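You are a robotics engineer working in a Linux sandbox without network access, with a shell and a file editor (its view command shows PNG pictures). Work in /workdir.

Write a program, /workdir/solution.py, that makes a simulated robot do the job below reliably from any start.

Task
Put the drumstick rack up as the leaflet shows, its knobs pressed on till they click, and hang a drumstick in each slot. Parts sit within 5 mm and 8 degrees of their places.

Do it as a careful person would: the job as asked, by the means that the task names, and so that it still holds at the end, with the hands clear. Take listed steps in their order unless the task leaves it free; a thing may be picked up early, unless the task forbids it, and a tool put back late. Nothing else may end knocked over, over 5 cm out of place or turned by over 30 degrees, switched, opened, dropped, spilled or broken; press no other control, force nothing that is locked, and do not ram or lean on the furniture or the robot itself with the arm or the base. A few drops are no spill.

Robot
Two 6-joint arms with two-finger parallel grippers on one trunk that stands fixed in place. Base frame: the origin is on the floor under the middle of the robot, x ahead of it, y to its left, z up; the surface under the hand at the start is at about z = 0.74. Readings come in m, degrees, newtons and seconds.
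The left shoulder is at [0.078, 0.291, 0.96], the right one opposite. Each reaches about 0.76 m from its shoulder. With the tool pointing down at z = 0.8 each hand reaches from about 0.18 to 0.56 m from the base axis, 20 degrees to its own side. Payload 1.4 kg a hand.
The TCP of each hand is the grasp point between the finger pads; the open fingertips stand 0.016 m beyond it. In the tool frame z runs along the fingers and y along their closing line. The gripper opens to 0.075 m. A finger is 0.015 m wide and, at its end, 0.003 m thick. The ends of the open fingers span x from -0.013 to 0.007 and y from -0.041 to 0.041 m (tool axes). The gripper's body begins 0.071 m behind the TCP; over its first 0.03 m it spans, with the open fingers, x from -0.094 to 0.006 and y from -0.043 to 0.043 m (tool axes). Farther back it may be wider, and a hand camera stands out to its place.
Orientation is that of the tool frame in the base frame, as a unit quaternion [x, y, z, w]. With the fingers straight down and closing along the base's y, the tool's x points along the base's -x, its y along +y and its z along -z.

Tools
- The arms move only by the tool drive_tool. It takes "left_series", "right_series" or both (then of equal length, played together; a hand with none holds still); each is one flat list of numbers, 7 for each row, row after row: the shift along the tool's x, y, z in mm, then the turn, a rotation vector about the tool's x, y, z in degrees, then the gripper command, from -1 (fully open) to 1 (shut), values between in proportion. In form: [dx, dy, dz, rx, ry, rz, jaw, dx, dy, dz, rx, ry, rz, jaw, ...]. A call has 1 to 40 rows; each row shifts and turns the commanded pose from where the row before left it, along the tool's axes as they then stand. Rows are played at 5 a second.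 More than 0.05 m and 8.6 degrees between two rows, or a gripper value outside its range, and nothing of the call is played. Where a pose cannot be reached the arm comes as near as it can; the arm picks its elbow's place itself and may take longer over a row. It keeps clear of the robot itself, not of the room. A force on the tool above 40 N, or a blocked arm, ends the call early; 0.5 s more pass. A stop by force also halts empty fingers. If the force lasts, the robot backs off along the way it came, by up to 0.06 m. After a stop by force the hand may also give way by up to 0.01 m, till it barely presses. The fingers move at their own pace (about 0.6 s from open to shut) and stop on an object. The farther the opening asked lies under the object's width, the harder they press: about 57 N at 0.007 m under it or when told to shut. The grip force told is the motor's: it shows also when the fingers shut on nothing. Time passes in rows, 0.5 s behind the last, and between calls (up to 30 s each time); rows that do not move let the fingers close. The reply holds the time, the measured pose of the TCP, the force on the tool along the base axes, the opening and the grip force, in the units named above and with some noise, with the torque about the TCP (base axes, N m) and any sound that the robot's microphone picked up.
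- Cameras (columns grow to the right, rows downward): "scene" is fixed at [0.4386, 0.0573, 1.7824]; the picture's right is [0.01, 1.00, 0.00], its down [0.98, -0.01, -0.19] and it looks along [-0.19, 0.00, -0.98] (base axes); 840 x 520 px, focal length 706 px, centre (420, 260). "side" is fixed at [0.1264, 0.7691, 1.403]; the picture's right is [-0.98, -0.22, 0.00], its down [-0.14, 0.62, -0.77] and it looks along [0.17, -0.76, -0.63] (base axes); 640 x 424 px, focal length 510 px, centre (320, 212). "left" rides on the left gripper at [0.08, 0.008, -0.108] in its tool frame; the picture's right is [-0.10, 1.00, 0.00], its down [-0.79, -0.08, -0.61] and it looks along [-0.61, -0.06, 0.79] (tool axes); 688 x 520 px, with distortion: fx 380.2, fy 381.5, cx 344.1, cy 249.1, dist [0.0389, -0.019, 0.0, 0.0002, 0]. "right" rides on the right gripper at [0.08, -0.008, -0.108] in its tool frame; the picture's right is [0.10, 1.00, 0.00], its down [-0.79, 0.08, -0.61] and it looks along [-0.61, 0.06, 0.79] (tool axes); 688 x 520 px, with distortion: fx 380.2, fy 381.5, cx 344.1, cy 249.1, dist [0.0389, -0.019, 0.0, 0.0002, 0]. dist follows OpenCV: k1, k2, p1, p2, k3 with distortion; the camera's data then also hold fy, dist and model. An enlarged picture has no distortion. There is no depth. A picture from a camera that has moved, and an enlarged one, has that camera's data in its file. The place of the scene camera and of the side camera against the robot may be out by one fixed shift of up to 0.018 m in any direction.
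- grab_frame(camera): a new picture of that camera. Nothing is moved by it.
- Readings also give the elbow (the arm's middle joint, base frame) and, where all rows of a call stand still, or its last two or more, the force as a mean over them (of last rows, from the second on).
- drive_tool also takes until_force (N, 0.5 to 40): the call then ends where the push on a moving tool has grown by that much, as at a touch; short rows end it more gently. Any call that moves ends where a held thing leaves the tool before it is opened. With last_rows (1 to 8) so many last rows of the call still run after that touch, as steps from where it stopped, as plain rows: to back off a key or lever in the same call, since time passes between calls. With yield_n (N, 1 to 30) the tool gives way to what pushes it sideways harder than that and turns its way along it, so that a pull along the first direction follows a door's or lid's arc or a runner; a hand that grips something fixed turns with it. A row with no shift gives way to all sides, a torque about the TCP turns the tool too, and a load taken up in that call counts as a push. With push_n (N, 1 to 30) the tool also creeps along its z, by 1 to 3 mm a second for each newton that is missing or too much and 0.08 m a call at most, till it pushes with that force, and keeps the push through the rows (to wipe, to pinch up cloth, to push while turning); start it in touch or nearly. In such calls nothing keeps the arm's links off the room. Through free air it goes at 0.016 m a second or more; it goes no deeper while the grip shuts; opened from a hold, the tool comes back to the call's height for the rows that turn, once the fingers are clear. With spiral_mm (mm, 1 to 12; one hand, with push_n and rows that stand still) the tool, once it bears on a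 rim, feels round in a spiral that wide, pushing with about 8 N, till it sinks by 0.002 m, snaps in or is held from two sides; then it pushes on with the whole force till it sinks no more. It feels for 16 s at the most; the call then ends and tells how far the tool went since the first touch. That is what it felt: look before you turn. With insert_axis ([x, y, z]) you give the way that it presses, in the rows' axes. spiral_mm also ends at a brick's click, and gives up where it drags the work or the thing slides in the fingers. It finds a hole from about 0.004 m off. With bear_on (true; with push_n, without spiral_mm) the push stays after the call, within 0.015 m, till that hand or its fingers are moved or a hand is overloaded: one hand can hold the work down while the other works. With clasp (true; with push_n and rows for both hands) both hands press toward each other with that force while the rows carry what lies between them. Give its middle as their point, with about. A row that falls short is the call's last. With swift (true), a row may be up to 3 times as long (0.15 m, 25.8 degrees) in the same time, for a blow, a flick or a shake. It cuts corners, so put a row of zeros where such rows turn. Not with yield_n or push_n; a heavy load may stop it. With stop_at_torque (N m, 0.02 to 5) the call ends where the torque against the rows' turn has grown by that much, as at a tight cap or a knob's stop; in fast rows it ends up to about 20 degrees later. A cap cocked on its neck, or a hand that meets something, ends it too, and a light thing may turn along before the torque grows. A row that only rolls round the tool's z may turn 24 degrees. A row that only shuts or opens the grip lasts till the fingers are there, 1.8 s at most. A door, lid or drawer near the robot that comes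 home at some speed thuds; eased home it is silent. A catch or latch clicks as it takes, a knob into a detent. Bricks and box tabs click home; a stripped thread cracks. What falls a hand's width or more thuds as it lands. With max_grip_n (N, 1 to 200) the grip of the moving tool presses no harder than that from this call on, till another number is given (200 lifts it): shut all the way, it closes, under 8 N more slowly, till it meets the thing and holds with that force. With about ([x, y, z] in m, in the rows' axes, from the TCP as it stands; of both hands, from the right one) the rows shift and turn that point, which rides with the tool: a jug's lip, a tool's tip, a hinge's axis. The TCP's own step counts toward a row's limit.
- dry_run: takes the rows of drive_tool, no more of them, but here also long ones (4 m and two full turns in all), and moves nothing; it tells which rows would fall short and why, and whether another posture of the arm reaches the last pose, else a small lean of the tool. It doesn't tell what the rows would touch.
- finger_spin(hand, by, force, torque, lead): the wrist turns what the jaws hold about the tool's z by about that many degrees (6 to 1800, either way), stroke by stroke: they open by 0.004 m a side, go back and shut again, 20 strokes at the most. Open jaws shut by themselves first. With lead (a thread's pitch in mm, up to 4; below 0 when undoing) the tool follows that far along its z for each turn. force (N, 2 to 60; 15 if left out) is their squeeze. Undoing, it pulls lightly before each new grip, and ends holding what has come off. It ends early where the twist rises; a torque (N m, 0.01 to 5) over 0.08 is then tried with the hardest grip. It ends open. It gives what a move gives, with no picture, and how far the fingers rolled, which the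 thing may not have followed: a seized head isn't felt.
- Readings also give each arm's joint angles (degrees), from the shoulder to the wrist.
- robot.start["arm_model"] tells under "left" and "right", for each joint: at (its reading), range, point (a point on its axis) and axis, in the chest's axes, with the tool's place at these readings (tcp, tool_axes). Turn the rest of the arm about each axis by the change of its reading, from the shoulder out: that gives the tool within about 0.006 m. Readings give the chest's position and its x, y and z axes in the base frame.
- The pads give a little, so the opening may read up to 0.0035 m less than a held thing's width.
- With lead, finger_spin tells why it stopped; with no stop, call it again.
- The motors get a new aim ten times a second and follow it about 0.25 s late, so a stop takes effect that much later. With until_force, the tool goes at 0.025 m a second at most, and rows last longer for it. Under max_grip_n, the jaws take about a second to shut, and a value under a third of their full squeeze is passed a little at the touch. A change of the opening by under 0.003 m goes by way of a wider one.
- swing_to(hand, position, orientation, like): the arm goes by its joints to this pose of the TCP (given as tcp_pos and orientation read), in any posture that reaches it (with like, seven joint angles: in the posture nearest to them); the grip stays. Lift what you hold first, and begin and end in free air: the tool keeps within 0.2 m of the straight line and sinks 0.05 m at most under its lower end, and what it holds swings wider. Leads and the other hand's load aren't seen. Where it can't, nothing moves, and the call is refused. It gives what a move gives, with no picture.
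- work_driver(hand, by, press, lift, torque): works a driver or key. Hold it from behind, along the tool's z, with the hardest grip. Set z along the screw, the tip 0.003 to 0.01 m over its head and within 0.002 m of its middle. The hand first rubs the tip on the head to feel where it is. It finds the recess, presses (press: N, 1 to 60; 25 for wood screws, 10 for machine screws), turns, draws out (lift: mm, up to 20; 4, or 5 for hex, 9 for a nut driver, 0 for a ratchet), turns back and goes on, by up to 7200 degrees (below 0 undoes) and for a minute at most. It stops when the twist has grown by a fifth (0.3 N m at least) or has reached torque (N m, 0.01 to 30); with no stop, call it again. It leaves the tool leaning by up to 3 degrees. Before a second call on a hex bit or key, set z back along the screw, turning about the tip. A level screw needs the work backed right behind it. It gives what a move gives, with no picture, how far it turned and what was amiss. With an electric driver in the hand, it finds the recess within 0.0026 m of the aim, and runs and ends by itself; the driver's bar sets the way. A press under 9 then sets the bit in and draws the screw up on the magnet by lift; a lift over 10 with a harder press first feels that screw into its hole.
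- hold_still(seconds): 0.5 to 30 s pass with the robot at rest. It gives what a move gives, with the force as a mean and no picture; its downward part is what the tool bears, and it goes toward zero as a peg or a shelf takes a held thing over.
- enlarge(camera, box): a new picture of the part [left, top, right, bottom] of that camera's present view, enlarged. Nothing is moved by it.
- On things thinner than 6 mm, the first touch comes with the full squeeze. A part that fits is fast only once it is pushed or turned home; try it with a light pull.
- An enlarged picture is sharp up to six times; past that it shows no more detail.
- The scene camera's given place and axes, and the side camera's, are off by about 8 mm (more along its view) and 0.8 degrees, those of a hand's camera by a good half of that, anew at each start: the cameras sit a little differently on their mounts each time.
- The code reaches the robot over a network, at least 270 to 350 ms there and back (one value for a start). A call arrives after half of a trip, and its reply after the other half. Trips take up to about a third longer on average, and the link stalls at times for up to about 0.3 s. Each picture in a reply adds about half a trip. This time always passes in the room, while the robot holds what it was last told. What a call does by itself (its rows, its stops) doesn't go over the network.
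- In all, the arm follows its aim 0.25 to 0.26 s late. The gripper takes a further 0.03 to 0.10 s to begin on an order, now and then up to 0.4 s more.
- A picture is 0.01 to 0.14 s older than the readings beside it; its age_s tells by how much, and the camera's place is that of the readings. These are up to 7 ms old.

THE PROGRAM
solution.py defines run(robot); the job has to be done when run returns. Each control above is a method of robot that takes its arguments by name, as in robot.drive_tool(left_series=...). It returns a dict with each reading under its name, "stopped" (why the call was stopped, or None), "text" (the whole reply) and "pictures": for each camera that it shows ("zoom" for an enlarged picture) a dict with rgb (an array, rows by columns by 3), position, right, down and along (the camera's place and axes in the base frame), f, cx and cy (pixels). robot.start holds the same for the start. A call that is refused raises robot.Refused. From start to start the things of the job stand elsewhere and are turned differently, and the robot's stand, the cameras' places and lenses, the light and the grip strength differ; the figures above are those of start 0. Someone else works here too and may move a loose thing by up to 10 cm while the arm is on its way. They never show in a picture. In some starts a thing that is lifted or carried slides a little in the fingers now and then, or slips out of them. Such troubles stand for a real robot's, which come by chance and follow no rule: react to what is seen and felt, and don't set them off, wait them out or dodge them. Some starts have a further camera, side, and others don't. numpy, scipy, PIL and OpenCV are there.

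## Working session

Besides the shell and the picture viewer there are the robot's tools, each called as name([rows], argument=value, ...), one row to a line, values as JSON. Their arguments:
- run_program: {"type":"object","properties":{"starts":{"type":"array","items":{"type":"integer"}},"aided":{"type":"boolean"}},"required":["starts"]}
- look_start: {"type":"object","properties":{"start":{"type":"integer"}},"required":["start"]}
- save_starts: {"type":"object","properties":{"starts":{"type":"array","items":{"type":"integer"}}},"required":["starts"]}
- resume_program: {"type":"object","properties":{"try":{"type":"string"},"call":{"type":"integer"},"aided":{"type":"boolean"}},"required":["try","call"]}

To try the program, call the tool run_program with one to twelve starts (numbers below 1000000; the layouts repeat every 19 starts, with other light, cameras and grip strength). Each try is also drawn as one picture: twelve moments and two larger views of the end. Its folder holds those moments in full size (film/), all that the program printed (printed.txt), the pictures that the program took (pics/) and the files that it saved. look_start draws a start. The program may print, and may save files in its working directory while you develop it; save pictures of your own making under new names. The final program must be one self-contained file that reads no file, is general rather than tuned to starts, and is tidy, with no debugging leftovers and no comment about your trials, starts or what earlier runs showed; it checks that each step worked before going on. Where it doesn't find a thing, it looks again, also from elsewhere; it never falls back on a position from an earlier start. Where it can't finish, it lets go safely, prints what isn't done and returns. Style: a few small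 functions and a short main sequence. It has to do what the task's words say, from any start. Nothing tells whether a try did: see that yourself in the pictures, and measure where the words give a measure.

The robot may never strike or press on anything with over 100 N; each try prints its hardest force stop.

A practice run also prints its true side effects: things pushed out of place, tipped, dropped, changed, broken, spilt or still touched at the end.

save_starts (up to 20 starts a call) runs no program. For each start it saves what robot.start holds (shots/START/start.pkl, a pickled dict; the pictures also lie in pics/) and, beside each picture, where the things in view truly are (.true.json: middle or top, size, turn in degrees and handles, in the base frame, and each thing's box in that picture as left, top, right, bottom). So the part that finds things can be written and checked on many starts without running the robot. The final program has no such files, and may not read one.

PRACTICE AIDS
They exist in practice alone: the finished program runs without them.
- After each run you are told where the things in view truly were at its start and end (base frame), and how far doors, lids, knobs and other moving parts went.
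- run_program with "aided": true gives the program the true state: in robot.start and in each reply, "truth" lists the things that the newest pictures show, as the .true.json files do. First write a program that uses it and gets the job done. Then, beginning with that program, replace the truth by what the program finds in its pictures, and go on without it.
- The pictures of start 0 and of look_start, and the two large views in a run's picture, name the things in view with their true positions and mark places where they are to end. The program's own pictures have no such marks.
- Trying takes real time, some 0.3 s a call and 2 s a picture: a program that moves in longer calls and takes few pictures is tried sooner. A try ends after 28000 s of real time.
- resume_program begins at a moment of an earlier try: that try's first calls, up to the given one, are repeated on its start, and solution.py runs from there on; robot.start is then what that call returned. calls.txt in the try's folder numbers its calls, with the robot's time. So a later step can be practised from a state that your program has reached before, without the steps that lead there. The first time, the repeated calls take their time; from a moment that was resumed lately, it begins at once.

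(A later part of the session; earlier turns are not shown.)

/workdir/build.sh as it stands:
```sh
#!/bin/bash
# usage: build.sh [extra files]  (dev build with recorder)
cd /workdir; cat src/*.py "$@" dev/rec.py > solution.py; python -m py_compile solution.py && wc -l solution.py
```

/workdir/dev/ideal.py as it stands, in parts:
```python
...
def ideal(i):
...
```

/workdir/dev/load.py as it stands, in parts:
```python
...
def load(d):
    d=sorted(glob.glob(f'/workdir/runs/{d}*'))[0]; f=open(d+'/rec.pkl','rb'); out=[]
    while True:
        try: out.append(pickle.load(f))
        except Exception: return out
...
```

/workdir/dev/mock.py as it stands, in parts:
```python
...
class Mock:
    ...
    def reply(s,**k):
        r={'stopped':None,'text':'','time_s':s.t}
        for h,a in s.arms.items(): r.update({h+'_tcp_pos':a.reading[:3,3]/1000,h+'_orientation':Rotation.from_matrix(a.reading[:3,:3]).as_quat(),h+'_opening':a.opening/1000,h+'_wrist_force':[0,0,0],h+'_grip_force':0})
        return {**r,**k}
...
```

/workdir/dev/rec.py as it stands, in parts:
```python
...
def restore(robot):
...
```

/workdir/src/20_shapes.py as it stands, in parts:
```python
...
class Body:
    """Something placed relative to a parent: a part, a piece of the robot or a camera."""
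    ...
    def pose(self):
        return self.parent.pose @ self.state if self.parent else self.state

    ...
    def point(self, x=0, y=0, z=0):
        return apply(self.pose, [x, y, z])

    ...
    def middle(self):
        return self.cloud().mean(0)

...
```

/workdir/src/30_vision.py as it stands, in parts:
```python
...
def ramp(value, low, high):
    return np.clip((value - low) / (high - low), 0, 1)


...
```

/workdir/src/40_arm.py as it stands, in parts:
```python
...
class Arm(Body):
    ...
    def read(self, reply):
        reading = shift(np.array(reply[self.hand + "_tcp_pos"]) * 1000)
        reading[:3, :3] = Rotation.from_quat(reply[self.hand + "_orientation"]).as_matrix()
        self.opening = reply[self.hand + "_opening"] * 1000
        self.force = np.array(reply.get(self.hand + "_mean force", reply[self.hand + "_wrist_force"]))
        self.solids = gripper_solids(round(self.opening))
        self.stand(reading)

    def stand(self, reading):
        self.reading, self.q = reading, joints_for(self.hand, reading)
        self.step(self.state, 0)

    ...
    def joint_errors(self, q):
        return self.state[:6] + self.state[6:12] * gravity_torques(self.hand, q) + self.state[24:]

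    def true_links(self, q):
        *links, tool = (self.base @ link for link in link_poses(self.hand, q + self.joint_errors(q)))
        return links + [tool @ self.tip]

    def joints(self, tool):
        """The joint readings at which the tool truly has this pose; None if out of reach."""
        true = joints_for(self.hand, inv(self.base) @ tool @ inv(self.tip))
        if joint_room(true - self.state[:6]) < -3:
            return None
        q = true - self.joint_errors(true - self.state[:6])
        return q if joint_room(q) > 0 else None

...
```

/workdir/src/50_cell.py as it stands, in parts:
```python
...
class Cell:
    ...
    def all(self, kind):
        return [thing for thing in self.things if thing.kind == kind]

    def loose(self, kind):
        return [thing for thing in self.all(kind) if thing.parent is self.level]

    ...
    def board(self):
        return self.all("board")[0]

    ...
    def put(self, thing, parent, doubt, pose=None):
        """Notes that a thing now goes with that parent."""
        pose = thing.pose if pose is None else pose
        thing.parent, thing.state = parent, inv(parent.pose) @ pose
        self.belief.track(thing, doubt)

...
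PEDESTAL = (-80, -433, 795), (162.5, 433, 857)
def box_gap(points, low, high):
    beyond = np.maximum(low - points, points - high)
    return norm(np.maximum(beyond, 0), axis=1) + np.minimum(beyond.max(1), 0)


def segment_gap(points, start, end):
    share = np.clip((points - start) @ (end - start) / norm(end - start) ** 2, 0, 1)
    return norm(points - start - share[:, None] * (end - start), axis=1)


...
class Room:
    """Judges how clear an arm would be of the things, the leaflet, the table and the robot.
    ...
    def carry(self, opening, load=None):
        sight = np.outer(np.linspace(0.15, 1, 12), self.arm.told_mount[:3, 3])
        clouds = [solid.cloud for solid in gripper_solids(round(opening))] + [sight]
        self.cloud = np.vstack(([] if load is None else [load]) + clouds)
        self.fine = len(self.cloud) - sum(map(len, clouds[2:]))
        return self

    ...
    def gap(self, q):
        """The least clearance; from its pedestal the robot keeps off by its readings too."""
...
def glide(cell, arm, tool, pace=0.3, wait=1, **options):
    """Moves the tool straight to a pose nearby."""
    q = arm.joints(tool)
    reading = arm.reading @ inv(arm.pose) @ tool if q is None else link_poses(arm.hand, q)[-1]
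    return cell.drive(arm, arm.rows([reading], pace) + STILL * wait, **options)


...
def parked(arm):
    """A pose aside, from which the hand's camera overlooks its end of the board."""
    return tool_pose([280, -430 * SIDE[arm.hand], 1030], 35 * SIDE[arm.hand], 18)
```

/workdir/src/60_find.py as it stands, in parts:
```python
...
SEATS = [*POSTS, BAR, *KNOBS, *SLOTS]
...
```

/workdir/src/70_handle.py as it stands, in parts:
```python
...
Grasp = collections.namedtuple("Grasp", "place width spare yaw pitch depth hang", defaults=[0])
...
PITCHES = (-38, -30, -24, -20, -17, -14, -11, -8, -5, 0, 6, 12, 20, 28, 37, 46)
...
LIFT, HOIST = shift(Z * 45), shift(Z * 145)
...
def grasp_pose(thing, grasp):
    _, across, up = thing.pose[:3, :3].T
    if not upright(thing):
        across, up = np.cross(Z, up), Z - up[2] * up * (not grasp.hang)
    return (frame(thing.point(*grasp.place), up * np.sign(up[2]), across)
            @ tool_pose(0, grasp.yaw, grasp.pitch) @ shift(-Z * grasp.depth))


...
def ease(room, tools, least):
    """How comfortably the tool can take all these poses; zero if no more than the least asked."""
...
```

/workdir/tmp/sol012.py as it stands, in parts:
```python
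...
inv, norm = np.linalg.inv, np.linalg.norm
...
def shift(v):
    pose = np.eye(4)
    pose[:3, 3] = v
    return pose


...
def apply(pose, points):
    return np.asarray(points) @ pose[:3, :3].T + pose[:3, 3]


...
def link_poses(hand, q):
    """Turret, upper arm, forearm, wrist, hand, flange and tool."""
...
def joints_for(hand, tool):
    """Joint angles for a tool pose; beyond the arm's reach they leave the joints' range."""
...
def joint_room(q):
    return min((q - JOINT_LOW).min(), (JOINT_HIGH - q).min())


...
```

```bash
cd /workdir; ./build.sh; cat dev/off.py; (time timeout 560 python dev/mock.py 1 > tmp/m1.txt 2>&1) & (time DROP=2,7 timeout 560 python dev/mock.py 0 > tmp/m0.txt 2>&1); wait; tail -5 tmp/m0.txt tmp/m1.txt; grep -E "SETB|INST|MOCK|YES|Error" tmp/off/log0.txt tmp/off/log1.txt | cut -c1-200
```

```text
1692 solution.py
# offline helper: load the dev build without running it, in tmp/off
import sys,os,pickle,time;os.environ['OMP_NUM_THREADS']=os.environ['OPENBLAS_NUM_THREADS']='1';sys.path.insert(0,'/workdir/dev')
from load import load,pic,mont
os.makedirs('/workdir/tmp/off',exist_ok=True);os.chdir('/workdir/tmp/off')
exec(compile(open('/workdir/solution.py').read(),'/workdir/solution.py','exec'))
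_LOG=sys.stdout;cv2.setNumThreads(1)
class Still:
    Refused=Exception
    def __init__(s,i): s.start=pickle.load(open(f'/workdir/shots/{i}/start.pkl','rb'))
    def grab_frame(s,camera): _N[0]+=1; return s.start
tmp/off/log0.txt:[29 71s] MOCK near miss right 0.4
tmp/off/log0.txt:[49 117s] MOCK released post [ -0.1  149.93  12.93] [ 0. -0.  1.]
tmp/off/log0.txt:[52 123s] INSTALLED left post 0.026587050192719293 [-0.02  0.   -0.01 -0.01 -0.01 -0.  ]
tmp/off/log0.txt:[59 142s] MOCK near miss right 0.1
tmp/off/log0.txt:[60 143s] MOCK fell post [ 118.55 -224.79    6.  ] [-0.99  0.12  0.  ]
tmp/off/log0.txt:[60 145s] SETBACK the post slipped out of the fingers
tmp/off/log0.txt:[77 187s] MOCK near miss right 1.7
tmp/off/log0.txt:[78 191s] MOCK near miss right 0.6
tmp/off/log0.txt:[94 221s] MOCK released post [  -0.32 -150.08   13.03] [0. 0. 1.]
tmp/off/log0.txt:[97 227s] INSTALLED right post 0.043739015876415585 [ 0.04  0.    0.01 -0.01  0.04  0.  ]
tmp/off/log0.txt:[104 242s] MOCK near miss left 0.1
tmp/off/log0.txt:[121 278s] MOCK released bar [ -0.11   0.23 145.22] [-0.  0.  1.]
tmp/off/log0.txt:[124 284s] INSTALLED bar 0.24308357622192897 [ 0.1  -0.18 -0.1   0.01 -0.02  0.01]
tmp/off/log0.txt:[132 304s] MOCK near miss left 0.5
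tmp/off/log0.txt:[154 342s] MOCK released knob [  0.01 149.95 153.73] [0. 0. 1.]
tmp/off/log0.txt:[157 348s] INSTALLED left knob 0.1209416613192521 [ 0.08 -0.07 -0.05  0.03  0.03  0.  ]
tmp/off/log0.txt:[164 363s] MOCK near miss right 0.2
tmp/off/log0.txt:[188 417s] MOCK released knob [  -0.31 -149.96  153.69] [-0.   -0.01  1.  ]
tmp/off/log0.txt:[191 423s] INSTALLED right knob 0.002451693318099231 [ 0.  0.  0. -0.  0. -0.]
tmp/off/log0.txt:[197 436s] MOCK near miss left 1.8
tmp/off/log0.txt:[198 440s] MOCK near miss left 0.3
tmp/off/log0.txt:[199 441s] MOCK fell drumstick [-93.26 193.9   13.33] [ 0.07 -0.99 -0.07]
tmp/off/log0.txt:[199 447s] SETBACK the drumstick slipped out of the fingers
tmp/off/log0.txt:[216 492s] MOCK near miss left 0.8
tmp/off/log0.txt:[217 496s] MOCK near miss left 0.2
tmp/off/log0.txt:[235 537s] MOCK released drumstick [   0.78 -105.88  162.96] [-0.  0.  1.]
tmp/off/log0.txt:[238 543s] INSTALLED drumstick 1 from the right 0.1574058448604426 [ 0.13 -0.01  0.09  0.05  0.07 -0.01]
tmp/off/log0.txt:[244 557s] MOCK near miss left 0.6
tmp/off/log0.txt:[245 561s] MOCK near miss left 0.2
tmp/off/log0.txt:[260 595s] MOCK near miss left 1.4
tmp/off/log0.txt:[263 597s] MOCK released drumstick [  0.76 -52.83 162.97] [-0.  0.  1.]
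tmp/off/log0.txt:[263 597s] MOCK near miss left 1.4
tmp/off/log0.txt:[266 602s] INSTALLED drumstick 2 from the right 0.13407384005875356 [ 0.1  -0.08  0.05  0.14  0.23  0.04]
tmp/off/log0.txt:[273 620s] MOCK near miss left 0.2
tmp/off/log0.txt:[292 665s] MOCK released drumstick [  0.98   0.12 162.92] [-0.  0.  1.]
tmp/off/log0.txt:[292 665s] MOCK near miss left 1.9
tmp/off/log0.txt:[295 671s] INSTALLED drumstick 3 from the right 0.22752684175614932 [-0.14 -0.06  0.17  0.02  0.29  0.42]
tmp/off/log0.txt:[302 687s] MOCK near miss left 0.1
tmp/off/log0.txt:[316 716s] MOCK near miss left 1.6
tmp/off/log0.txt:[319 718s] MOCK released drumstick [  1.03  53.12 162.89] [-0. -0.  1.]
tmp/off/log0.txt:[319 718s] MOCK near miss left 1.9
tmp/off/log0.txt:[322 724s] INSTALLED drumstick 4 from the right 0.4977381099587282 [-0.47 -0.05  0.17 -0.01  0.1   0.67]
tmp/off/log0.txt:[329 740s] MOCK near miss left 0.2
tmp/off/log0.txt:[346 770s] MOCK released drumstick [  1.   106.07 162.9 ] [-0. -0.  1.]
tmp/off/log0.txt:[349 776s] INSTALLED drumstick 5 from the right 0.28059057157924777 [-0.11 -0.08  0.24 -0.04  0.38  0.73]
tmp/off/log1.txt:[29 69s] MOCK near miss right 0.4
tmp/off/log1.txt:[49 114s] MOCK released post [ -0.07 150.03  13.13] [-0.  0.  1.]
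tmp/off/log1.txt:[52 120s] INSTALLED left post 0.024500154571142484 [ 0.02 -0.01  0.02  0.04  0.02  0.  ]
tmp/off/log1.txt:[60 143s] MOCK near miss right 0.3
tmp/off/log1.txt:[76 177s] MOCK released post [   0.16 -150.01   12.89] [-0. -0.  1.]
tmp/off/log1.txt:[79 182s] INSTALLED right post 0.016927326253975798 [-0.01 -0.   -0.01 -0.01  0.02  0.  ]
tmp/off/log1.txt:[86 198s] MOCK near miss left 0.2
tmp/off/log1.txt:[88 202s] SETBACK no clear way for the arm
tmp/off/log1.txt:[114 276s] MOCK released bar [ -0.23   0.22 145.15] [-0. -0.  1.]
tmp/off/log1.txt:[117 281s] INSTALLED bar 0.25826144520838906 [ 0.19  0.03 -0.09  0.04  0.2  -0.02]
tmp/off/log1.txt:[125 302s] MOCK near miss left 0.4
tmp/off/log1.txt:[148 345s] MOCK released knob [ -0.28 150.04 153.62] [-0. -0.  1.]
tmp/off/log1.txt:[151 351s] INSTALLED left knob 0.14788772678040996 [-0.    0.14 -0.05 -0.01 -0.01 -0.  ]
tmp/off/log1.txt:[152 354s] SETBACK no knob can be reached
tmp/off/log1.txt:[160 380s] SETBACK no knob can be reached
tmp/off/log1.txt:[168 405s] SETBACK no knob can be reached
real	4m23.282s
user	3m57.349s
sys	0m0.273s

real	9m20.013s
user	8m34.766s
sys	0m0.380s
tail: option used in invalid context -- 5
```

```bash
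cd /workdir; sed -n '/^\[79 /,/^\[100 /p' tmp/off/log1.txt | cut -c1-220 | head -70; grep -E "grasp|^\[.*\] knob" tmp/off/log1.txt | cut -c1-220 | tail -30; cat tmp/plan.py; cat dev/ideal.py
```

```text
[79 182s]   study ['left', 'right'] boar:0.58 pan:0.93 tray:0.80 bar:0.94 post:0.73 post:0.87 drum:0.58 drum:0.67 drum:0.78 drum:0.67 L[0.0, 0.0, -0.0] R[-0.0, -0.0, 0.0] 0.3s
[79 182s] strayed? post 0.86 0.86 [-0.04 -0.01 -0.02 -0.    0.02  0.  ] 
[79 182s] INSTALLED right post 0.016927326253975798 [-0.01 -0.   -0.01 -0.01  0.02  0.  ]
[80 186s] SAVED call 80
[80 186s] doubt bar [0.25 0.46 0.28]
[80 186s] grasp 10.383846831707768 ('left', 'bar', array([223.98,  68.13, 761.9 ])) ((0, -26.5, 4.5), 48, 13, -90, 12, 9, 0)
[82 191s]   study ['left'] boar:0.87 pan:0.93 bar:0.92 post:0.71 knob:0.50 knob:0.73 L[0.5, -0.2, -0.1] R[0.2, 0.0, 0.3] 0.2s
[82 191s] strayed? bar 0.93 0.92 [-0.03  0.05  0.18  0.07 -0.11  0.02] 
[84 194s]   study ['left'] boar:0.88 pan:0.92 bar:0.92 post:0.66 knob:0.67 L[0.1, 0.0, -0.0] R[0.1, -0.0, 0.0] 0.1s
[84 194s] strayed? bar 0.92 0.91 [-0.01 -0.02  0.13  0.06 -0.27  0.03] 
[85 198s] at grasp [ 0.14 -0.19  0.05 -0.03 -0.02 -0.  ] [0 0 0]
[86 198s] MOCK near miss left 0.2
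[86 199s] opening 46.69347738383664 [0 0 0]
[88 202s]   study ['left'] boar:0.88 pan:0.94 bar:0.90 post:0.76 knob:0.54 knob:0.45 L[0.1, 0.0, 0.0] R[0.0, 0.0, 0.0] 0.2s
[88 202s]      err GRIP [-0.3, -0.0, 0.0, -0.1, -0.1, -0.0]
[88 202s] strayed? bar 0.9 0.9 [-0.01 -0.    0.   -0.14  0.    0.03] 
[88 202s] SETBACK no clear way for the arm
[93 222s]   study ['scene'] boar:0.93 pan:0.89 tray:0.88 bar:0.79 post:0.63 post:0.63 knob:0.57 knob:0.50 drum:0.85 drum:0.75 drum:0.85 drum:0.83 L[0.2, 0.1, -0.0] R[0.2, 0.0, 0.0] 0.2s
[93 222s]      err GRIP [-0.3, -0.0, 0.0, -0.1, -0.1, -0.0]
[95 230s]   study ['right'] boar:0.81 pan:0.92 tray:0.79 post:0.78 post:0.82 knob:0.45 drum:0.53 drum:0.62 L[-0.0, -0.0, -0.0] R[0.2, 0.0, -0.1] 0.2s
[95 230s]      err GRIP [-0.3, -0.0, 0.0, -0.1, -0.1, -0.0]
[95 230s] board [(1.03, 319, 89, 754, 'K'), (0.9, 319, 89, 754, ''), (0.62, 320, -176, 754, ''), (0.5, 320, -108, 754, '')]
[95 230s] pan [(1.05, 369, 69, 754, 'K'), (0.93, 369, 69, 754, ''), (-0.66, 370, -154, 754, '')]
[95 230s] tray [(1.08, 318, 378, 754, 'K'), (0.9, 318, 378, 754, ''), (0.29, 290, 127, 754, ''), (0.27, 450, 12, 754, ''), (0.26, 450, 127, 754, '')]
[95 230s] bar [(-0.05, 369, 69, 898, 'S')]
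[95 230s] post [(1.13, 370, -81, 758, 'K'), (1.11, 369, 219, 758, 'K'), (0.75, 370, -81, 758, 'S'), (0.72, 369, 219, 758, 'S'), (0.05, 471, 262, 759, ''), (0.04, 472, 114, 758, ''), (0.04, 487, 376, 764, '')]
[95 230s] knob [(1.1, 246, -304, 754, 'K'), (1.1, 180, -209, 754, 'K'), (0.68, 246, -304, 754, ''), (0.53, 244, -303, 773, ''), (0.44, 237, -308, 765, ''), (0.4, 181, -209, 754, ''), (0.35, 180, -207, 774, '')]
[95 230s] drumstick [(1.1, 276, 413, 772, 'K'), (1.1, 322, 343, 771, 'K'), (1.1, 357, 413, 772, 'K'), (0.99, 414, 344, 771, 'K'), (0.88, 358, 413, 772, ''), (0.85, 276, 413, 772, ''), (0.81, 322, 343, 771, ''), (0.76, 41
[96 232s] SAVED call 96
[99 245s]   study ['left'] bar:0.90 boar:0.77 pan:0.23 post:0.15 knob:0.68 L[-0.3, -0.2, -0.5] R[-0.0, 0.0, -0.0] 0.3s
[99 245s]      err GRIP [-0.3, -0.0, 0.0, -0.2, -0.1, -0.0]
[99 245s] strayed? bar 0.9 0.9 [-0.   -0.   -0.01 -0.07  0.    0.01] 
[99 245s] doubt bar [1.   0.88 1.38]
[99 245s] watch right from [-181.06 -370.51  121.81]
[102 253s]   study ['right', 'right'] bar:0.89 boar:0.32 tray:0.92 post:0.85 drum:0.75 drum:0.79 drum:0.77 drum:0.91 drum:0.80 L[-0.1, 0.1, 0.2] R[0.2, 0.1, -0.1] 0.5s
[102 253s]      err GRIP [-0.3, -0.0, -0.1, -0.3, -0.0, 0.0]
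[102 253s] strayed? bar 0.73 0.73 [ 0.04 -0.01 -0.05 -0.03 -0.02  0.02] 
[102 253s] doubt bar [0.67 0.64 0.52]
[102 253s] watch right from [ 125.95 -144.66   56.65]
[105 264s]   study ['right', 'right'] bar:0.71 boar:0.56 pan:0.93 tray:0.94 post:0.85 post:0.80 drum:0.62 drum:0.61 drum:0.46 drum:0.74 drum:0.84 L[-0.0, 0.3, 0.0] R[-0.1, -0.2, 0.0] 0.5s
[105 264s]      err GRIP [-0.2, -0.0, -0.1, -0.2, -0.0, 0.0]
[105 264s] strayed? bar 0.64 0.64 [ 0.2   0.06 -0.02  0.19  0.01  0.07] 
[105 264s] doubt bar [0.41 0.35 0.3 ]
[106 268s] guide [ 0. -0. 31.] [-0.11  0.08  0.02  0.02  0.02 -0.  ] F [0 0 0]
[108 268s]   study ['left', 'right'] bar:0.85 boar:0.73 pan:0.56 tray:0.90 post:0.51 post:0.78 knob:0.68 drum:0.64 drum:0.61 drum:0.46 drum:0.74 drum:0.70 L[0.1, -0.0, -0.0] R[-0.0, 0.0, -0.0] 0.4s
[108 268s]      err GRIP [-0.2, -0.0, -0.1, -0.2, -0.0, 0.0]
[108 268s] strayed? bar 0.81 0.81 [-0.    0.01  0.01  0.12  0.01 -0.01] 
[108 268s] doubt bar [0.43 0.35 0.28]
[109 272s] guide [ 0.   0.  23.5] [-0.12  0.09  0.01  0.02  0.02 -0.  ] F [0 0 0]
[110 274s] guide [ 0. -0. 13.] [-0.12  0.09  0.    0.02  0.02 -0.  ] F [0 0 0]
[111 276s] guide [0. 0. 1.] [-0.13  0.1  -0.01  0.02  0.02 -0.  ] F [0 0 0]
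[113 276s]   study ['left', 'right'] bar:0.85 boar:0.85 pan:0.67 tray:0.87 post:0.50 post:0.72 knob:0.68 drum:0.64 drum:0.61 drum:0.46 drum:0.74 drum:0.42 L[-0.0, 0.1, -0.1] R[-0.0, 0.0, -0.1] 0.4s
[113 276s]      err GRIP [-0.2, -0.0, -0.1, -0.2, -0.0, 0.0]
[113 276s] strayed? bar 0.82 0.82 [ 0.    0.02  0.03  0.28 -0.02 -0.06] 
[113 276s] misfit 0.2487358603743451 0.9820559357773004 0.6597607883605622
[114 276s] MOCK released bar [ -0.23   0.22 145.15] [-0. -0.  1.]
[117 281s]   study ['left', 'right'] bar:0.87 boar:0.81 pan:0.80 tray:0.87 post:0.51 post:0.73 knob:0.40 knob:0.68 drum:0.71 drum:0.62 drum:0.46 drum:0.74 drum:0.40 L[0.0, 0.1, -0.1] R[-0.0, 0.0, -0.0] 0.4s
[117 281s] strayed? bar 0.82 0.81 [-0.02  0.01 -0.02  0.01  0.21 -0.  ] 
[117 281s] INSTALLED bar 0.25826144520838906 [ 0.19  0.03 -0.09  0.04  0.2  -0.02]
[118 285s] SAVED call 118
[118 285s] doubt knob [0.29 0.53 0.43]
[118 285s] doubt knob [0.26 0.5  0.4 ]
[118 285s] grasp 4.812238453738381 ('left', 'knob', array([ 245.53, -304.09,  754.24])) (array([ 0.,  0., 11.]), 22, 14, 270, 37, 9, 0)
[121 295s]   study ['left'] boar:0.88 knob:0.86 L[0.5, -0.0, 0.1] R[0.0, -0.0, 0.1] 0.2s
[121 295s] strayed? knob 0.86 0.86 [-0.01 -0.07 -0.03  0.    0.01  1.12] 
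[121 295s] strayed? knob 0.86 0.81 [   0.08    2.55   18.44    2.38 -179.97    0.16] 
[123 298s]   study ['left'] boar:0.91 knob:0.87 knob:0.45 L[0.0, 0.2, 0.3] R[0.0, -0.0, 0.1] 0.1s
[123 298s] strayed? knob 0.87 0.87 [-0.03  0.38  0.16  0.01  0.01  0.07] 
[123 298s] strayed? knob 0.87 0.73 [   0.02    2.55   18.16    0.56 -180.      0.18] 
[124 302s] at grasp [ 0.1  -0.16  0.16 -0.04 -0.03  0.  ] [0 0 0]
[168 405s] grasp 0 None None
[168 405s] grasp 0 None None
[168 405s] grasp 0 None None
[168 405s] grasp 0 None None
[168 405s] grasp 0 None None
[168 405s] grasp 0 None None
[168 405s] grasp 0 None None
[168 405s] grasp 0 None None
[168 405s] grasp 0 None None
[168 405s] grasp 0 None None
[168 405s] grasp 0 None None
[168 405s] grasp 0 None None
[168 405s] grasp 0 None None
[168 405s] grasp 0 None None
[168 405s] grasp 0 None None
[175 427s] knob [(1.22, 369, 219, 907, 'K'), (1.1, 180, -209, 754, 'K'), (0.77, 369, 219, 907, 'S'), (0.4, 181, -209, 754, ''), (0.3, 180, -207, 774, ''), (0.14, 171, -209, 765, ''), (0.0, 446, 509, 754, '')]
[176 430s] grasp 0 None None
[176 430s] grasp 0 None None
[176 430s] grasp 0 None None
[176 430s] grasp 0 None None
[176 430s] grasp 0 None None
[176 430s] grasp 0 None None
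[176 430s] grasp 0 None None
[176 430s] grasp 0 None None
[176 430s] grasp 0 None None
[176 430s] grasp 0 None None
[176 430s] grasp 0 None None
[176 430s] grasp 0 None None
[176 430s] grasp 0 None None
[176 430s] grasp 0 None None
exec(open('/workdir/dev/ideal.py').read())
_LOG=open('/dev/null','w')
for i in map(int,sys.argv[1:]):
    m,c=ideal(i);out=[];c.fixtures=[Body(t.kind+" holder",t.pose) for t in c.all("post")+c.all("bar")]
    for s in SEATS:
        t0=time.time()
        e,arm,t,g=choose_grasp(c,c.loose(s.kind),s.ways(c))
        out.append('%s%d:%s'%(s.kind[0],s.y,'%s %.0f w%d y%d p%d h%d'%(arm.hand[0].upper(),e,g[1],*g[3:5],g[6]) if arm else 'NONE')+' %.0fs'%(time.time()-t0))
        c.put(t or c.loose(s.kind)[0],c.pan,np.zeros(6),s.pose(c))
    print(i,' | '.join(out))
# a Cell that knows the mock's truth, for planning experiments
__name__='x'
exec(open('/workdir/dev/mock.py').read())
def ideal(i):
    m=Mock(i);c=Cell(m)
    for t in m.things:
        b=Body(t.kind,t.pose);c.things.append(b);c.put(b,c.level,np.array(LYING_DOUBT[t.kind])/20)
    c.belief.track(c.level,np.zeros(6));c.scene.state=m.scene.state;c.belief.track(c.scene,[1,1,1,.1,.1,.1])
    for a in c.arms:
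        t=m.arms[a.hand];a.step(t.state,0);c.belief.track(a,np.array(ARM_DOUBT)/20);t.stand(link_poses(a.hand,a.joints(parked(a)))[-1]);a.stand(t.reading)
    c.robot=_Rec(m)
    return m,c
```

```bash
cd /workdir; python - <<'E'
import json,glob,numpy as np
for i in sorted(int(p.split('/')[-1]) for p in glob.glob('shots/*')):
    th={}
    for f in glob.glob(f'shots/{i}/pics/*.true.json'):
        for t in json.load(open(f))['things']: th[t['name'],tuple(t['centre'])]=t
    b=[t['centre'] for t in th.values() if 'board' in t['name']]
    print(i,i%19,b[0][:2] if b else None,[t['centre'][:2] for t in th.values() if 'knob' in t['name']])
E
```

```text
0 0 [0.37, 0.04] [[0.333, -0.11], [0.254, -0.278]]
1 1 [0.32, 0.09] [[0.245, -0.303], [0.18, -0.207]]
2 2 [0.37, 0.14] [[0.239, -0.223], [0.224, -0.123]]
3 3 [0.37, 0.04] [[0.293, -0.242], [0.479, -0.341]]
4 4 [0.37, 0.04] [[0.438, -0.309], [0.244, -0.337]]
5 5 [0.37, 0.04] [[0.26, -0.176], [0.276, -0.314]]
6 6 [0.32, 0.09] [[0.43, -0.291], [0.371, -0.306]]
7 7 [0.37, 0.14] [[0.331, -0.236], [0.265, -0.238]]
8 8 [0.32, 0.09] [[0.21, -0.317], [0.282, 0.029]]
9 9 [0.37, 0.04] [[0.266, -0.223], [0.316, -0.371]]
10 10 [0.37, 0.04] [[0.33, -0.052], [0.427, -0.372]]
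11 11 [0.37, 0.14] [[0.472, -0.227], [0.393, -0.277]]
12 12 [0.37, 0.09] [[0.314, -0.324], [0.449, -0.259]]
13 13 [0.37, 0.14] [[0.261, -0.225], [0.327, -0.006]]
14 14 [0.37, 0.04] [[0.399, -0.349], [0.476, -0.328]]
15 15 [0.37, 0.09] [[0.439, -0.28], [0.294, -0.317]]
16 16 [0.37, 0.14] [[0.389, -0.279], [0.265, -0.193]]
17 17 [0.37, 0.04] [[0.226, -0.165], [0.364, -0.321]]
18 18 [0.37, 0.04] [[0.312, -0.272], [0.297, -0.345]]
19 0 [0.37, 0.04] [[0.333, -0.11], [0.254, -0.278]]
20 1 [0.32, 0.09] [[0.245, -0.303], [0.18, -0.207]]
21 2 [0.37, 0.14] [[0.239, -0.223], [0.224, -0.123]]
25 6 [0.32, 0.09] [[0.43, -0.291], [0.371, -0.306]]
27 8 [0.32, 0.09] [[0.21, -0.317], [0.282, 0.029]]
31 12 [0.37, 0.09] [[0.314, -0.324], [0.449, -0.259]]
33 14 [0.37, 0.04] [[0.399, -0.349], [0.476, -0.328]]
34 15 [0.37, 0.09] [[0.439, -0.28], [0.294, -0.317]]
35 16 [0.37, 0.14] [[0.389, -0.279], [0.265, -0.193]]
36 17 [0.37, 0.04] [[0.226, -0.165], [0.364, -0.321]]
37 18 [0.37, 0.04] [[0.312, -0.272], [0.297, -0.345]]
50 12 [0.37, 0.09] [[0.314, -0.324], [0.449, -0.259]]
52 14 [0.37, 0.04] [[0.399, -0.349], [0.476, -0.328]]
53 15 [0.37, 0.09] [[0.439, -0.28], [0.294, -0.317]]
54 16 [0.37, 0.14] [[0.389, -0.279], [0.265, -0.193]]
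55 17 [0.37, 0.04] [[0.226, -0.165], [0.364, -0.321]]
56 18 [0.37, 0.04] [[0.312, -0.272], [0.297, -0.345]]
69 12 [0.37, 0.09] [[0.314, -0.324], [0.449, -0.259]]
71 14 [0.37, 0.04] [[0.399, -0.349], [0.476, -0.328]]
73 16 [0.37, 0.14] [[0.389, -0.279], [0.265, -0.193]]
```

```bash
cd /workdir; cat > tmp/k1.py <<'E'
exec(open('/workdir/dev/ideal.py').read())
_LOG=open('/dev/null','w')
m,c=ideal(1)
k=min(c.all('knob'),key=lambda t:t.point()[0]);print(k.point())
for t in c.all('post')+c.all('bar'): c.fixtures.append(Body(t.kind+' holder',t.pose))
for s in SEATS[:4]:
    t=[t for t in c.loose(s.kind) if t is not k][0];c.put(t,c.pan,np.zeros(6),s.pose(c))
def parts(room,q):
    self=room
    links = self.arm.true_links(q)
    points, shoulder, elbow = self.points(links), links[0][:3, 3], links[2][:3, 3]
    hand, (x, _, z) = points[:len(self.cloud)], (local := apply(self.to_board, points)).T
    return dict(th=self.things.query(points, distance_upper_bound=40)[0].min(),bo=box_gap(local, (-150, -440, -99), (150, 440, 0)).min(),pt=box_gap(points, *PEDESTAL).min() - 3,pr=box_gap(self.points(link_poses(self.arm.hand, q)), *PEDESTAL).min() - 7,
      ua=segment_gap(hand, shoulder, elbow).min() - 60,tu=segment_gap(hand, shoulder, shoulder - 130 * Z).min() - 65)
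for a in c.arms:
    print(a.hand,a.state[:6],a.state[12:18])
    room=Room(c,a,[k],alone=True).carry(36);R=[]
    for yaw in range(0,360,15):
      for p in PITCHES+(55,65):
        for d in (9,13):
          g=Grasp(Z*11,22,14,yaw,p,d);T=grasp_pose(k,g)
          true=joints_for(a.hand,inv(a.base)@T@inv(a.tip));q=true-a.joint_errors(true-a.state[:6])
          jr=joint_room(q)
          if jr>-8:
              P=parts(room,q);R.append((min(jr,3*min(P.values())),yaw,p,d,q.round(),{k:round(float(v),1) for k,v in P.items()}))
    for r in sorted(R,key=lambda r:-r[0])[:14]: print(r)
E
python tmp/k1.py
```

```text
[ 180. -207.  754.]
left [ 0.17  0.39  0.16 -3.13  2.17  1.07] [-1.47 -0.33 -1.16  0.19 -0.68 -0.07]
(np.float64(11.226471471631493), 30, -30, 13, array([61., 67., 56., 58., 57., 90.]), {'th': 11.6, 'bo': 5.7, 'pt': 8.4, 'pr': 3.7, 'ua': 185.5, 'tu': 394.2})
(np.float64(9.234357201385755), 30, -38, 13, array([59., 69., 55., 57., 49., 88.]), {'th': 3.1, 'bo': 5.0, 'pt': 11.8, 'pr': 4.8, 'ua': 187.2, 'tu': 394.9})
(np.float64(6.888305029309963), 45, -38, 13, array([ 60.,  57.,  81.,  32.,  51., 108.]), {'th': 6.3, 'bo': 5.0, 'pt': 4.6, 'pr': 2.3, 'ua': 206.3, 'tu': 362.7})
(np.float64(6.660500927672501), 30, -30, 9, array([61., 67., 56., 57., 57., 91.]), {'th': 11.5, 'bo': 2.2, 'pt': 7.6, 'pr': 3.7, 'ua': 186.0, 'tu': 394.4})
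(np.float64(5.621441390594555), 30, -38, 9, array([59., 70., 55., 57., 49., 88.]), {'th': 5.4, 'bo': 1.9, 'pt': 11.0, 'pr': 4.7, 'ua': 187.8, 'tu': 395.2})
(np.float64(5.505244796492434), 45, -38, 9, array([ 60.,  58.,  80.,  31.,  51., 108.]), {'th': 8.8, 'bo': 1.8, 'pt': 3.5, 'pr': 2.0, 'ua': 206.6, 'tu': 363.7})
(np.float64(3.4742720647253122), 30, -24, 13, array([63., 65., 56., 59., 63., 92.]), {'th': 21.7, 'bo': 6.2, 'pt': 1.2, 'pr': 2.6, 'ua': 184.2, 'tu': 393.7})
(np.float64(2.2427389316325446), 45, -30, 13, array([ 62.,  56.,  78.,  38.,  59., 108.]), {'th': 13.4, 'bo': 5.7, 'pt': 1.6, 'pr': 0.7, 'ua': 201.5, 'tu': 362.2})
(np.float64(0.19752407403975258), 45, -30, 9, array([ 62.,  57.,  78.,  37.,  59., 109.]), {'th': 13.4, 'bo': 2.2, 'pt': 0.4, 'pr': 0.1, 'ua': 201.9, 'tu': 363.1})
(np.float64(-0.7535893013339319), 30, -24, 9, array([63., 66., 56., 58., 63., 92.]), {'th': 19.7, 'bo': 2.6, 'pt': -0.3, 'pr': 2.6, 'ua': 184.7, 'tu': 393.9})
(np.float64(-3.129606257262651), 45, -24, 13, array([ 63.,  56.,  75.,  42.,  65., 109.]), {'th': 22.6, 'bo': 6.2, 'pt': -0.8, 'pr': -1.0, 'ua': 198.3, 'tu': 363.0})
(np.float64(-5.9773007340755555), 45, -24, 9, array([ 63.,  56.,  75.,  42.,  65., 109.]), {'th': 20.7, 'bo': 2.6, 'pt': -2.0, 'pr': -1.5, 'ua': 198.7, 'tu': 363.7})
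(np.float64(-11.954884442910469), 45, -20, 13, array([ 64.,  56.,  73.,  45.,  68., 110.]), {'th': 30.1, 'bo': 6.6, 'pt': -4.0, 'pr': -2.2, 'ua': 195.8, 'tu': 364.1})
(np.float64(-12.248991619215417), 15, -20, 13, array([64., 81., 23., 81., 68., 78.]), {'th': 26.7, 'bo': 6.7, 'pt': -4.1, 'pr': 4.3, 'ua': 164.7, 'tu': 411.7})
right [-0.25 -0.79  0.08  0.26 -2.95 -1.64] [ 1.19  1.78  0.77 -0.26 -0.41 -0.12]
(np.float64(17.254811172902464), 0, -30, 13, array([ 22.,  35., 127.,  47.,  82.,  20.]), {'th': 10.3, 'bo': 5.8, 'pt': 11.7, 'pr': 6.4, 'ua': 51.4, 'tu': 51.1})
(np.float64(15.381590641260212), 345, -30, 13, array([ 15.,  33., 132.,  44.,  78.,  28.]), {'th': 8.7, 'bo': 5.8, 'pt': 10.6, 'pr': 5.1, 'ua': 55.0, 'tu': 53.9})
(np.float64(11.878116190967882), 30, -30, 13, array([ 36.,  37., 123.,  51.,  90.,   6.]), {'th': 4.2, 'bo': 5.8, 'pt': 8.5, 'pr': 4.0, 'ua': 53.2, 'tu': 55.4})
(np.float64(6.865325738569027), 345, -30, 9, array([ 15.,  33., 132.,  43.,  78.,  28.]), {'th': 8.3, 'bo': 2.3, 'pt': 8.7, 'pr': 3.1, 'ua': 55.5, 'tu': 52.9})
(np.float64(6.861843707604066), 0, -30, 9, array([ 22.,  35., 128.,  46.,  82.,  21.]), {'th': 10.2, 'bo': 2.3, 'pt': 9.7, 'pr': 4.3, 'ua': 51.7, 'tu': 49.6})
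(np.float64(6.016790036400317), 30, -30, 9, array([ 36.,  38., 123.,  50.,  90.,   6.]), {'th': 2.0, 'bo': 2.3, 'pt': 7.6, 'pr': 3.1, 'ua': 53.4, 'tu': 53.4})
(np.float64(5.81986616617678), 345, -38, 9, array([ 14.,  41., 126.,  49.,  76.,  24.]), {'th': 2.4, 'bo': 1.9, 'pt': 17.3, 'pr': 9.7, 'ua': 57.7, 'tu': 64.4})
(np.float64(5.816062338333268), 0, -38, 9, array([ 21.,  43., 121.,  53.,  80.,  18.]), {'th': 3.6, 'bo': 1.9, 'pt': 20.8, 'pr': 13.9, 'ua': 56.2, 'tu': 66.1})
(np.float64(5.532670079112976), 330, -38, 9, array([  6.,  38., 132.,  44.,  71.,  31.]), {'th': 1.8, 'bo': 1.9, 'pt': 11.1, 'pr': 2.8, 'ua': 60.5, 'tu': 64.6})
(np.float64(5.23185163648612), 15, -30, 9, array([ 29.,  37., 125.,  49.,  86.,  13.]), {'th': 1.7, 'bo': 2.3, 'pt': 11.0, 'pr': 5.8, 'ua': 50.9, 'tu': 49.8})
(np.float64(4.6499952370613205), 15, -30, 13, array([ 29.,  36., 124.,  50.,  86.,  13.]), {'th': 1.5, 'bo': 5.8, 'pt': 13.0, 'pr': 7.9, 'ua': 50.6, 'tu': 51.6})
(np.float64(4.611073149017228), 30, -38, 13, array([ 35.,  45., 116.,  59.,  90.,   5.]), {'th': 1.5, 'bo': 5.1, 'pt': 11.8, 'pr': 6.8, 'ua': 59.0, 'tu': 76.9})
(np.float64(4.4129234869050915), 345, -38, 13, array([ 13.,  41., 125.,  50.,  76.,  24.]), {'th': 1.5, 'bo': 5.1, 'pt': 17.5, 'pr': 9.9, 'ua': 57.4, 'tu': 65.9})
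(np.float64(4.229353296150995), 30, -24, 13, array([ 36.,  31., 128.,  46.,  90.,   7.]), {'th': 1.5, 'bo': 6.3, 'pt': 5.8, 'pr': 1.4, 'ua': 46.3, 'tu': 39.7})
```

```bash
cd /workdir; grep -n "SAVED" tmp/off/log1.txt | tail -4; ls -t tmp/off/cell_* | head -3; cat > tmp/k2.py <<'E'
exec(open('/workdir/tmp/k1.py').read().split('m,c=')[0])
src=open('/workdir/tmp/k1.py').read();exec(src[src.index('def parts'):src.index('for a in c.arms')])
import glob,inspect
m=Mock(1);f=max(glob.glob('/workdir/tmp/off/cell_*'),key=os.path.getmtime)
_g=glob.glob;glob.glob=lambda p:[f]
for a in m.arms.values(): a.stand(link_poses(a.hand,a.joints(parked(a)))[-1])
m.start=m.reply();c=restore(m)
k=c.loose('knob')[0];print(k.pose,c.board.pose)
exec(src[src.index('for a in c.arms'):].replace('[:14]','[:6]'))
for a in c.arms:
    room=Room(c,a,[k],alone=True).carry(36)
    for g in [Grasp(Z*11,22,14,0,-30,9),Grasp(Z*11,22,14,30,-30,9)]:
        for h in (0,15,30,45):
            q=a.joints(shift(Z*h)@grasp_pose(k,g))
            print(a.hand,g[3:5],h,q is not None and (q.round(),{k:round(float(v),1) for k,v in parts(room,q).items()},room.gap(q)))
E
python tmp/k2.py
```

```text
218:[152 354s] SAVED call 152
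272:[160 380s] SAVED call 160
326:[168 405s] SAVED call 168
380:[176 430s] SAVED call 176
tmp/off/cell_4296.pkl
tmp/off/cell_4046.pkl
tmp/off/cell_3796.pkl
[[   1.      0.02    0.    180.22]
 [  -0.02    1.      0.   -208.84]
 [  -0.     -0.      1.    753.86]
 [   0.      0.      0.      1.  ]] [[  1.    -0.     0.   319.06]
 [  0.     1.     0.    88.66]
 [ -0.    -0.     1.   753.8 ]
 [  0.     0.     0.     1.  ]]
left [-0.07  0.36  0.04 -3.13  2.12  0.67] [-1.32 -0.77 -0.29  0.22 -0.63 -0.04]
(np.float64(12.588844179083361), 30, -30, 13, array([61., 68., 54., 59., 57., 89.]), {'th': 11.9, 'bo': 5.6, 'pt': 9.1, 'pr': 4.2, 'ua': 183.9, 'tu': 396.3})
(np.float64(9.817995713493142), 30, -38, 13, array([59., 71., 52., 59., 49., 87.]), {'th': 3.3, 'bo': 4.9, 'pt': 12.5, 'pr': 5.2, 'ua': 185.2, 'tu': 396.9})
(np.float64(8.181190576443347), 45, -38, 13, array([ 60.,  58.,  79.,  34.,  50., 106.]), {'th': 5.5, 'bo': 4.9, 'pt': 5.4, 'pr': 2.7, 'ua': 205.1, 'tu': 364.8})
(np.float64(6.413440437165377), 30, -30, 9, array([61., 68., 54., 59., 57., 90.]), {'th': 11.8, 'bo': 2.1, 'pt': 8.2, 'pr': 4.1, 'ua': 184.4, 'tu': 396.5})
(np.float64(5.3833688274843325), 30, -38, 9, array([59., 71., 53., 59., 49., 87.]), {'th': 5.6, 'bo': 1.8, 'pt': 11.8, 'pr': 5.1, 'ua': 185.8, 'tu': 397.2})
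(np.float64(5.212045473137891), 45, -38, 9, array([ 60.,  59.,  79.,  33.,  51., 107.]), {'th': 6.7, 'bo': 1.7, 'pt': 4.3, 'pr': 2.5, 'ua': 205.5, 'tu': 365.9})
right [-0.18 -0.78  0.1   0.22 -2.95 -1.88] [ 2.01  0.18  0.36 -0.23 -0.34 -0.03]
(np.float64(17.048637719489875), 0, -30, 13, array([ 21.,  35., 128.,  47.,  82.,  21.]), {'th': 9.3, 'bo': 5.7, 'pt': 12.0, 'pr': 6.0, 'ua': 51.6, 'tu': 51.0})
(np.float64(14.447553561475875), 345, -30, 13, array([ 15.,  32., 132.,  43.,  78.,  29.]), {'th': 7.9, 'bo': 5.7, 'pt': 10.9, 'pr': 4.8, 'ua': 55.4, 'tu': 54.1})
(np.float64(7.499143887359278), 30, -30, 13, array([ 35.,  37., 123.,  51.,  90.,   7.]), {'th': 2.5, 'bo': 5.7, 'pt': 9.2, 'pr': 4.6, 'ua': 53.0, 'tu': 54.9})
(np.float64(6.663394657007757), 0, -30, 9, array([ 22.,  35., 128.,  46.,  82.,  21.]), {'th': 9.1, 'bo': 2.2, 'pt': 10.0, 'pr': 3.9, 'ua': 51.9, 'tu': 49.5})
(np.float64(6.650575960238825), 345, -30, 9, array([ 15.,  33., 133.,  42.,  78.,  29.]), {'th': 7.2, 'bo': 2.2, 'pt': 9.0, 'pr': 2.8, 'ua': 55.9, 'tu': 53.1})
(np.float64(5.627350765303504), 0, -38, 9, array([ 20.,  43., 122.,  53.,  80.,  18.]), {'th': 3.0, 'bo': 1.9, 'pt': 21.0, 'pr': 13.9, 'ua': 56.4, 'tu': 65.7})
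left (0, -30) 0 False
left (0, -30) 15 False
left (0, -30) 30 False
left (0, -30) 45 False
left (30, -30) 0 (array([61., 68., 54., 59., 57., 90.]), {'th': 11.8, 'bo': 2.1, 'pt': 8.2, 'pr': 4.1, 'ua': 184.4, 'tu': 396.5}, np.float64(2.1378134790551258))
left (30, -30) 15 (array([61., 66., 54., 61., 57., 90.]), {'th': 21.5, 'bo': 17.1, 'pt': 3.4, 'pr': -1.6, 'ua': 182.8, 'tu': 395.9}, np.float64(-1.6250386673088997))
left (30, -30) 30 (array([61., 65., 53., 63., 57., 90.]), {'th': 35.0, 'bo': 32.2, 'pt': -1.7, 'pr': -1.7, 'ua': 180.9, 'tu': 395.7}, np.float64(-1.74092367592894))
left (30, -30) 45 (array([61., 64., 52., 65., 57., 90.]), {'th': inf, 'bo': 47.2, 'pt': -2.9, 'pr': -1.7, 'ua': 179.0, 'tu': 395.7}, np.float64(-2.886935811483056))
right (0, -30) 0 (array([ 22.,  35., 128.,  46.,  82.,  21.]), {'th': 9.1, 'bo': 2.2, 'pt': 10.0, 'pr': 3.9, 'ua': 51.9, 'tu': 49.5}, np.float64(2.221131552335919))
right (0, -30) 15 (array([ 22.,  32., 128.,  49.,  82.,  21.]), {'th': 20.0, 'bo': 17.2, 'pt': 11.3, 'pr': 5.6, 'ua': 46.6, 'tu': 49.5}, np.float64(5.583553820803802))
right (0, -30) 30 (array([ 22.,  29., 128.,  52.,  82.,  21.]), {'th': 34.1, 'bo': 32.2, 'pt': 6.0, 'pr': 0.2, 'ua': 42.1, 'tu': 49.5}, np.float64(0.2153510227338291))
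right (0, -30) 45 (array([ 21.,  26., 127.,  56.,  82.,  21.]), {'th': inf, 'bo': 47.2, 'pt': 5.8, 'pr': 0.5, 'ua': 38.4, 'tu': 49.6}, np.float64(0.5190234917770056))
right (30, -30) 0 (array([ 35.,  37., 124.,  50.,  90.,   7.]), {'th': 1.7, 'bo': 2.2, 'pt': 8.4, 'pr': 3.7, 'ua': 53.1, 'tu': 52.9}, np.float64(-2.299937966211195))
right (30, -30) 15 (array([ 35.,  35., 124.,  53.,  90.,   7.]), {'th': 2.6, 'bo': 17.2, 'pt': 3.5, 'pr': -0.8, 'ua': 47.4, 'tu': 52.9}, np.float64(-1.40157157454477))
right (30, -30) 30 (array([ 35.,  32., 123.,  56.,  90.,   7.]), {'th': 2.2, 'bo': 32.2, 'pt': -1.7, 'pr': -5.4, 'ua': 42.4, 'tu': 52.9}, np.float64(-5.423032317715736))
right (30, -30) 45 (array([ 35.,  29., 123.,  59.,  90.,   7.]), {'th': 2.8, 'bo': 47.2, 'pt': -2.8, 'pr': -6.2, 'ua': 38.2, 'tu': 52.9}, np.float64(-6.154755011903632))
```

```bash
cd /workdir; cat > tmp/e1.py <<'E'
import sys;sys.path.insert(0,'/workdir/dev');from sub import sub
sub('70','''def lifted(thing, grasp):''','''def above(thing, grasp, height=45):
    """The tool's pose on its way down to a grasp; near the pedestal that way slants."""
    return shift(height * (Z + X * ramp(thing.middle()[0], 205, 185) / 2)) @ grasp_pose(thing, grasp)


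def withdrawn(tool):
    return shift(Z * 20) @ tool @ shift(-Z * 28)


def lifted(thing, grasp):''',
'return LIFT @ grasp_pose(thing, grasp), inv','return above(thing, grasp), inv',
'the fingers open level and leave upward.','the fingers have to open level.',
'''        best = max(best, (ease(room, [*way, LIFT @ way[-1]] @ hold, max(best[0], least)), way), key=lambda e: e[0])''',
'''        tools = [*way @ hold, withdrawn(way[-1] @ hold)]
        best = max(best, (ease(room, tools, max(best[0], least)), way), key=lambda entry: entry[0])''',
'[raised, LIFT @ tool, tool]','[raised, above(thing, grasp), tool]',
'[LIFT @ grasp_pose(thing, grasp), grasp_pose','[above(thing, grasp), grasp_pose',
'shift(Z * height) @ grasp_pose(thing, grasp), within','above(thing, grasp, height), within',
'''    glide(cell, arm, LIFT @ arm.pose, pace=0.2)''','''    glide(cell, arm, withdrawn(arm.pose), pace=0.2)''')
E
python tmp/e1.py; ./build.sh; (python tmp/plan.py 1 6 8 20 > tmp/p1.txt &  python tmp/plan.py 0 2 12 16 25 > tmp/p2.txt; wait); cat tmp/p1.txt tmp/p2.txt
```

```text
1702 solution.py
1 p150:R 13 w12 y0 p0 h0 3s | p-150:R 9 w12 y0 p-14 h0 3s | b0:L 12 w48 y-90 p12 h0 1s | k0:L 5 w22 y30 p-30 h0 6s | k0:R 10 w22 y0 p-5 h0 2s | d-106:L 6 w24 y0 p0 h15 7s | d-53:L 7 w24 y0 p0 h15 6s | d0:L 7 w24 y0 p0 h15 5s | d53:L 6 w24 y0 p0 h15 4s | d106:L 7 w24 y0 p0 h15 2s
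6 p150:R 13 w12 y0 p0 h0 3s | p-150:R 10 w12 y0 p-14 h0 3s | b0:L 7 w48 y-90 p28 h0 3s | k0:R 4 w22 y270 p46 h0 11s | k0:R 9 w22 y75 p-5 h0 2s | d-106:L 7 w24 y0 p0 h15 7s | d-53:L 8 w24 y0 p0 h15 5s | d0:L 8 w24 y180 p0 h15 4s | d53:L 6 w24 y0 p0 h15 2s | d106:L 7 w24 y0 p0 h15 1s
8 p150:R 13 w12 y0 p0 h0 3s | p-150:R 9 w12 y0 p-14 h0 3s | b0:L 11 w48 y-90 p12 h0 2s | k0:L 9 w22 y270 p6 h0 7s | k0:R 8 w22 y30 p-11 h0 2s | d-106:L 6 w24 y0 p0 h25 8s | d-53:L 8 w24 y0 p0 h15 5s | d0:L 8 w24 y0 p0 h15 4s | d53:L 6 w24 y0 p0 h15 4s | d106:L 7 w24 y0 p0 h15 2s
20 p150:R 13 w12 y0 p0 h0 4s | p-150:R 12 w12 y0 p-14 h0 4s | b0:R 10 w48 y90 p28 h0 3s | k0:L 5 w22 y255 p37 h0 8s | k0:R 6 w22 y15 p-24 h0 4s | d-106:L 7 w24 y0 p0 h15 10s | d-53:L 7 w24 y0 p0 h15 5s | d0:L 7 w24 y0 p0 h15 4s | d53:L 6 w24 y0 p0 h15 3s | d106:L 7 w24 y0 p0 h15 1s
0 p150:R 13 w12 y0 p0 h0 2s | p-150:R 10 w12 y0 p-8 h0 2s | b0:L 10 w48 y-90 p20 h0 2s | k0:L 8 w22 y270 p6 h0 7s | k0:R 11 w22 y15 p0 h0 2s | d-106:L 5 w24 y0 p0 h35 8s | d-53:L 6 w24 y0 p0 h25 6s | d0:L 7 w24 y0 p0 h15 6s | d53:L 6 w24 y0 p0 h15 5s | d106:L 7 w24 y0 p0 h15 2s
2 p150:R 13 w12 y0 p0 h0 3s | p-150:R 11 w12 y0 p-14 h0 4s | b0:L 11 w48 y90 p-20 h0 2s | k0:L 8 w22 y15 p-11 h0 8s | k0:R 8 w22 y45 p-11 h0 4s | d-106:L 6 w24 y180 p0 h25 6s | d-53:L 7 w24 y0 p0 h15 4s | d0:L 7 w24 y0 p0 h15 3s | d53:L 6 w24 y0 p0 h15 3s | d106:L 7 w24 y180 p0 h15 1s
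12 p150:R 13 w12 y0 p0 h0 3s | p-150:R 9 w12 y0 p-14 h0 3s | b0:L 12 w35 y0 p6 h0 2s | k0:R 4 w22 y75 p46 h0 13s | k0:R 10 w22 y345 p-5 h0 5s | d-106:L 6 w24 y0 p0 h25 8s | d-53:L 7 w24 y0 p0 h15 9s | d0:L 7 w24 y0 p0 h15 5s | d53:L 6 w24 y0 p0 h15 4s | d106:L 7 w24 y0 p0 h15 1s
16 p150:R 13 w12 y0 p0 h0 4s | p-150:R 11 w12 y0 p-14 h0 3s | b0:L 12 w48 y-90 p6 h0 1s | k0:L 11 w22 y30 p0 h0 7s | k0:R 8 w22 y0 p-11 h0 3s | d-106:L 7 w24 y180 p0 h15 6s | d-53:L 7 w24 y0 p0 h15 5s | d0:L 7 w24 y0 p0 h15 3s | d53:L 6 w24 y0 p0 h15 3s | d106:L 7 w24 y0 p0 h15 1s
25 p150:R 13 w12 y0 p0 h0 3s | p-150:R 9 w12 y0 p-14 h0 2s | b0:R 10 w48 y90 p20 h0 2s | k0:R 4 w22 y90 p46 h0 10s | k0:R 10 w22 y0 p-5 h0 3s | d-106:L 6 w24 y180 p0 h25 7s | d-53:L 7 w24 y0 p0 h15 5s | d0:L 7 w24 y0 p0 h15 4s | d53:L 6 w24 y0 p0 h15 3s | d106:L 7 w24 y0 p0 h15 1s
```

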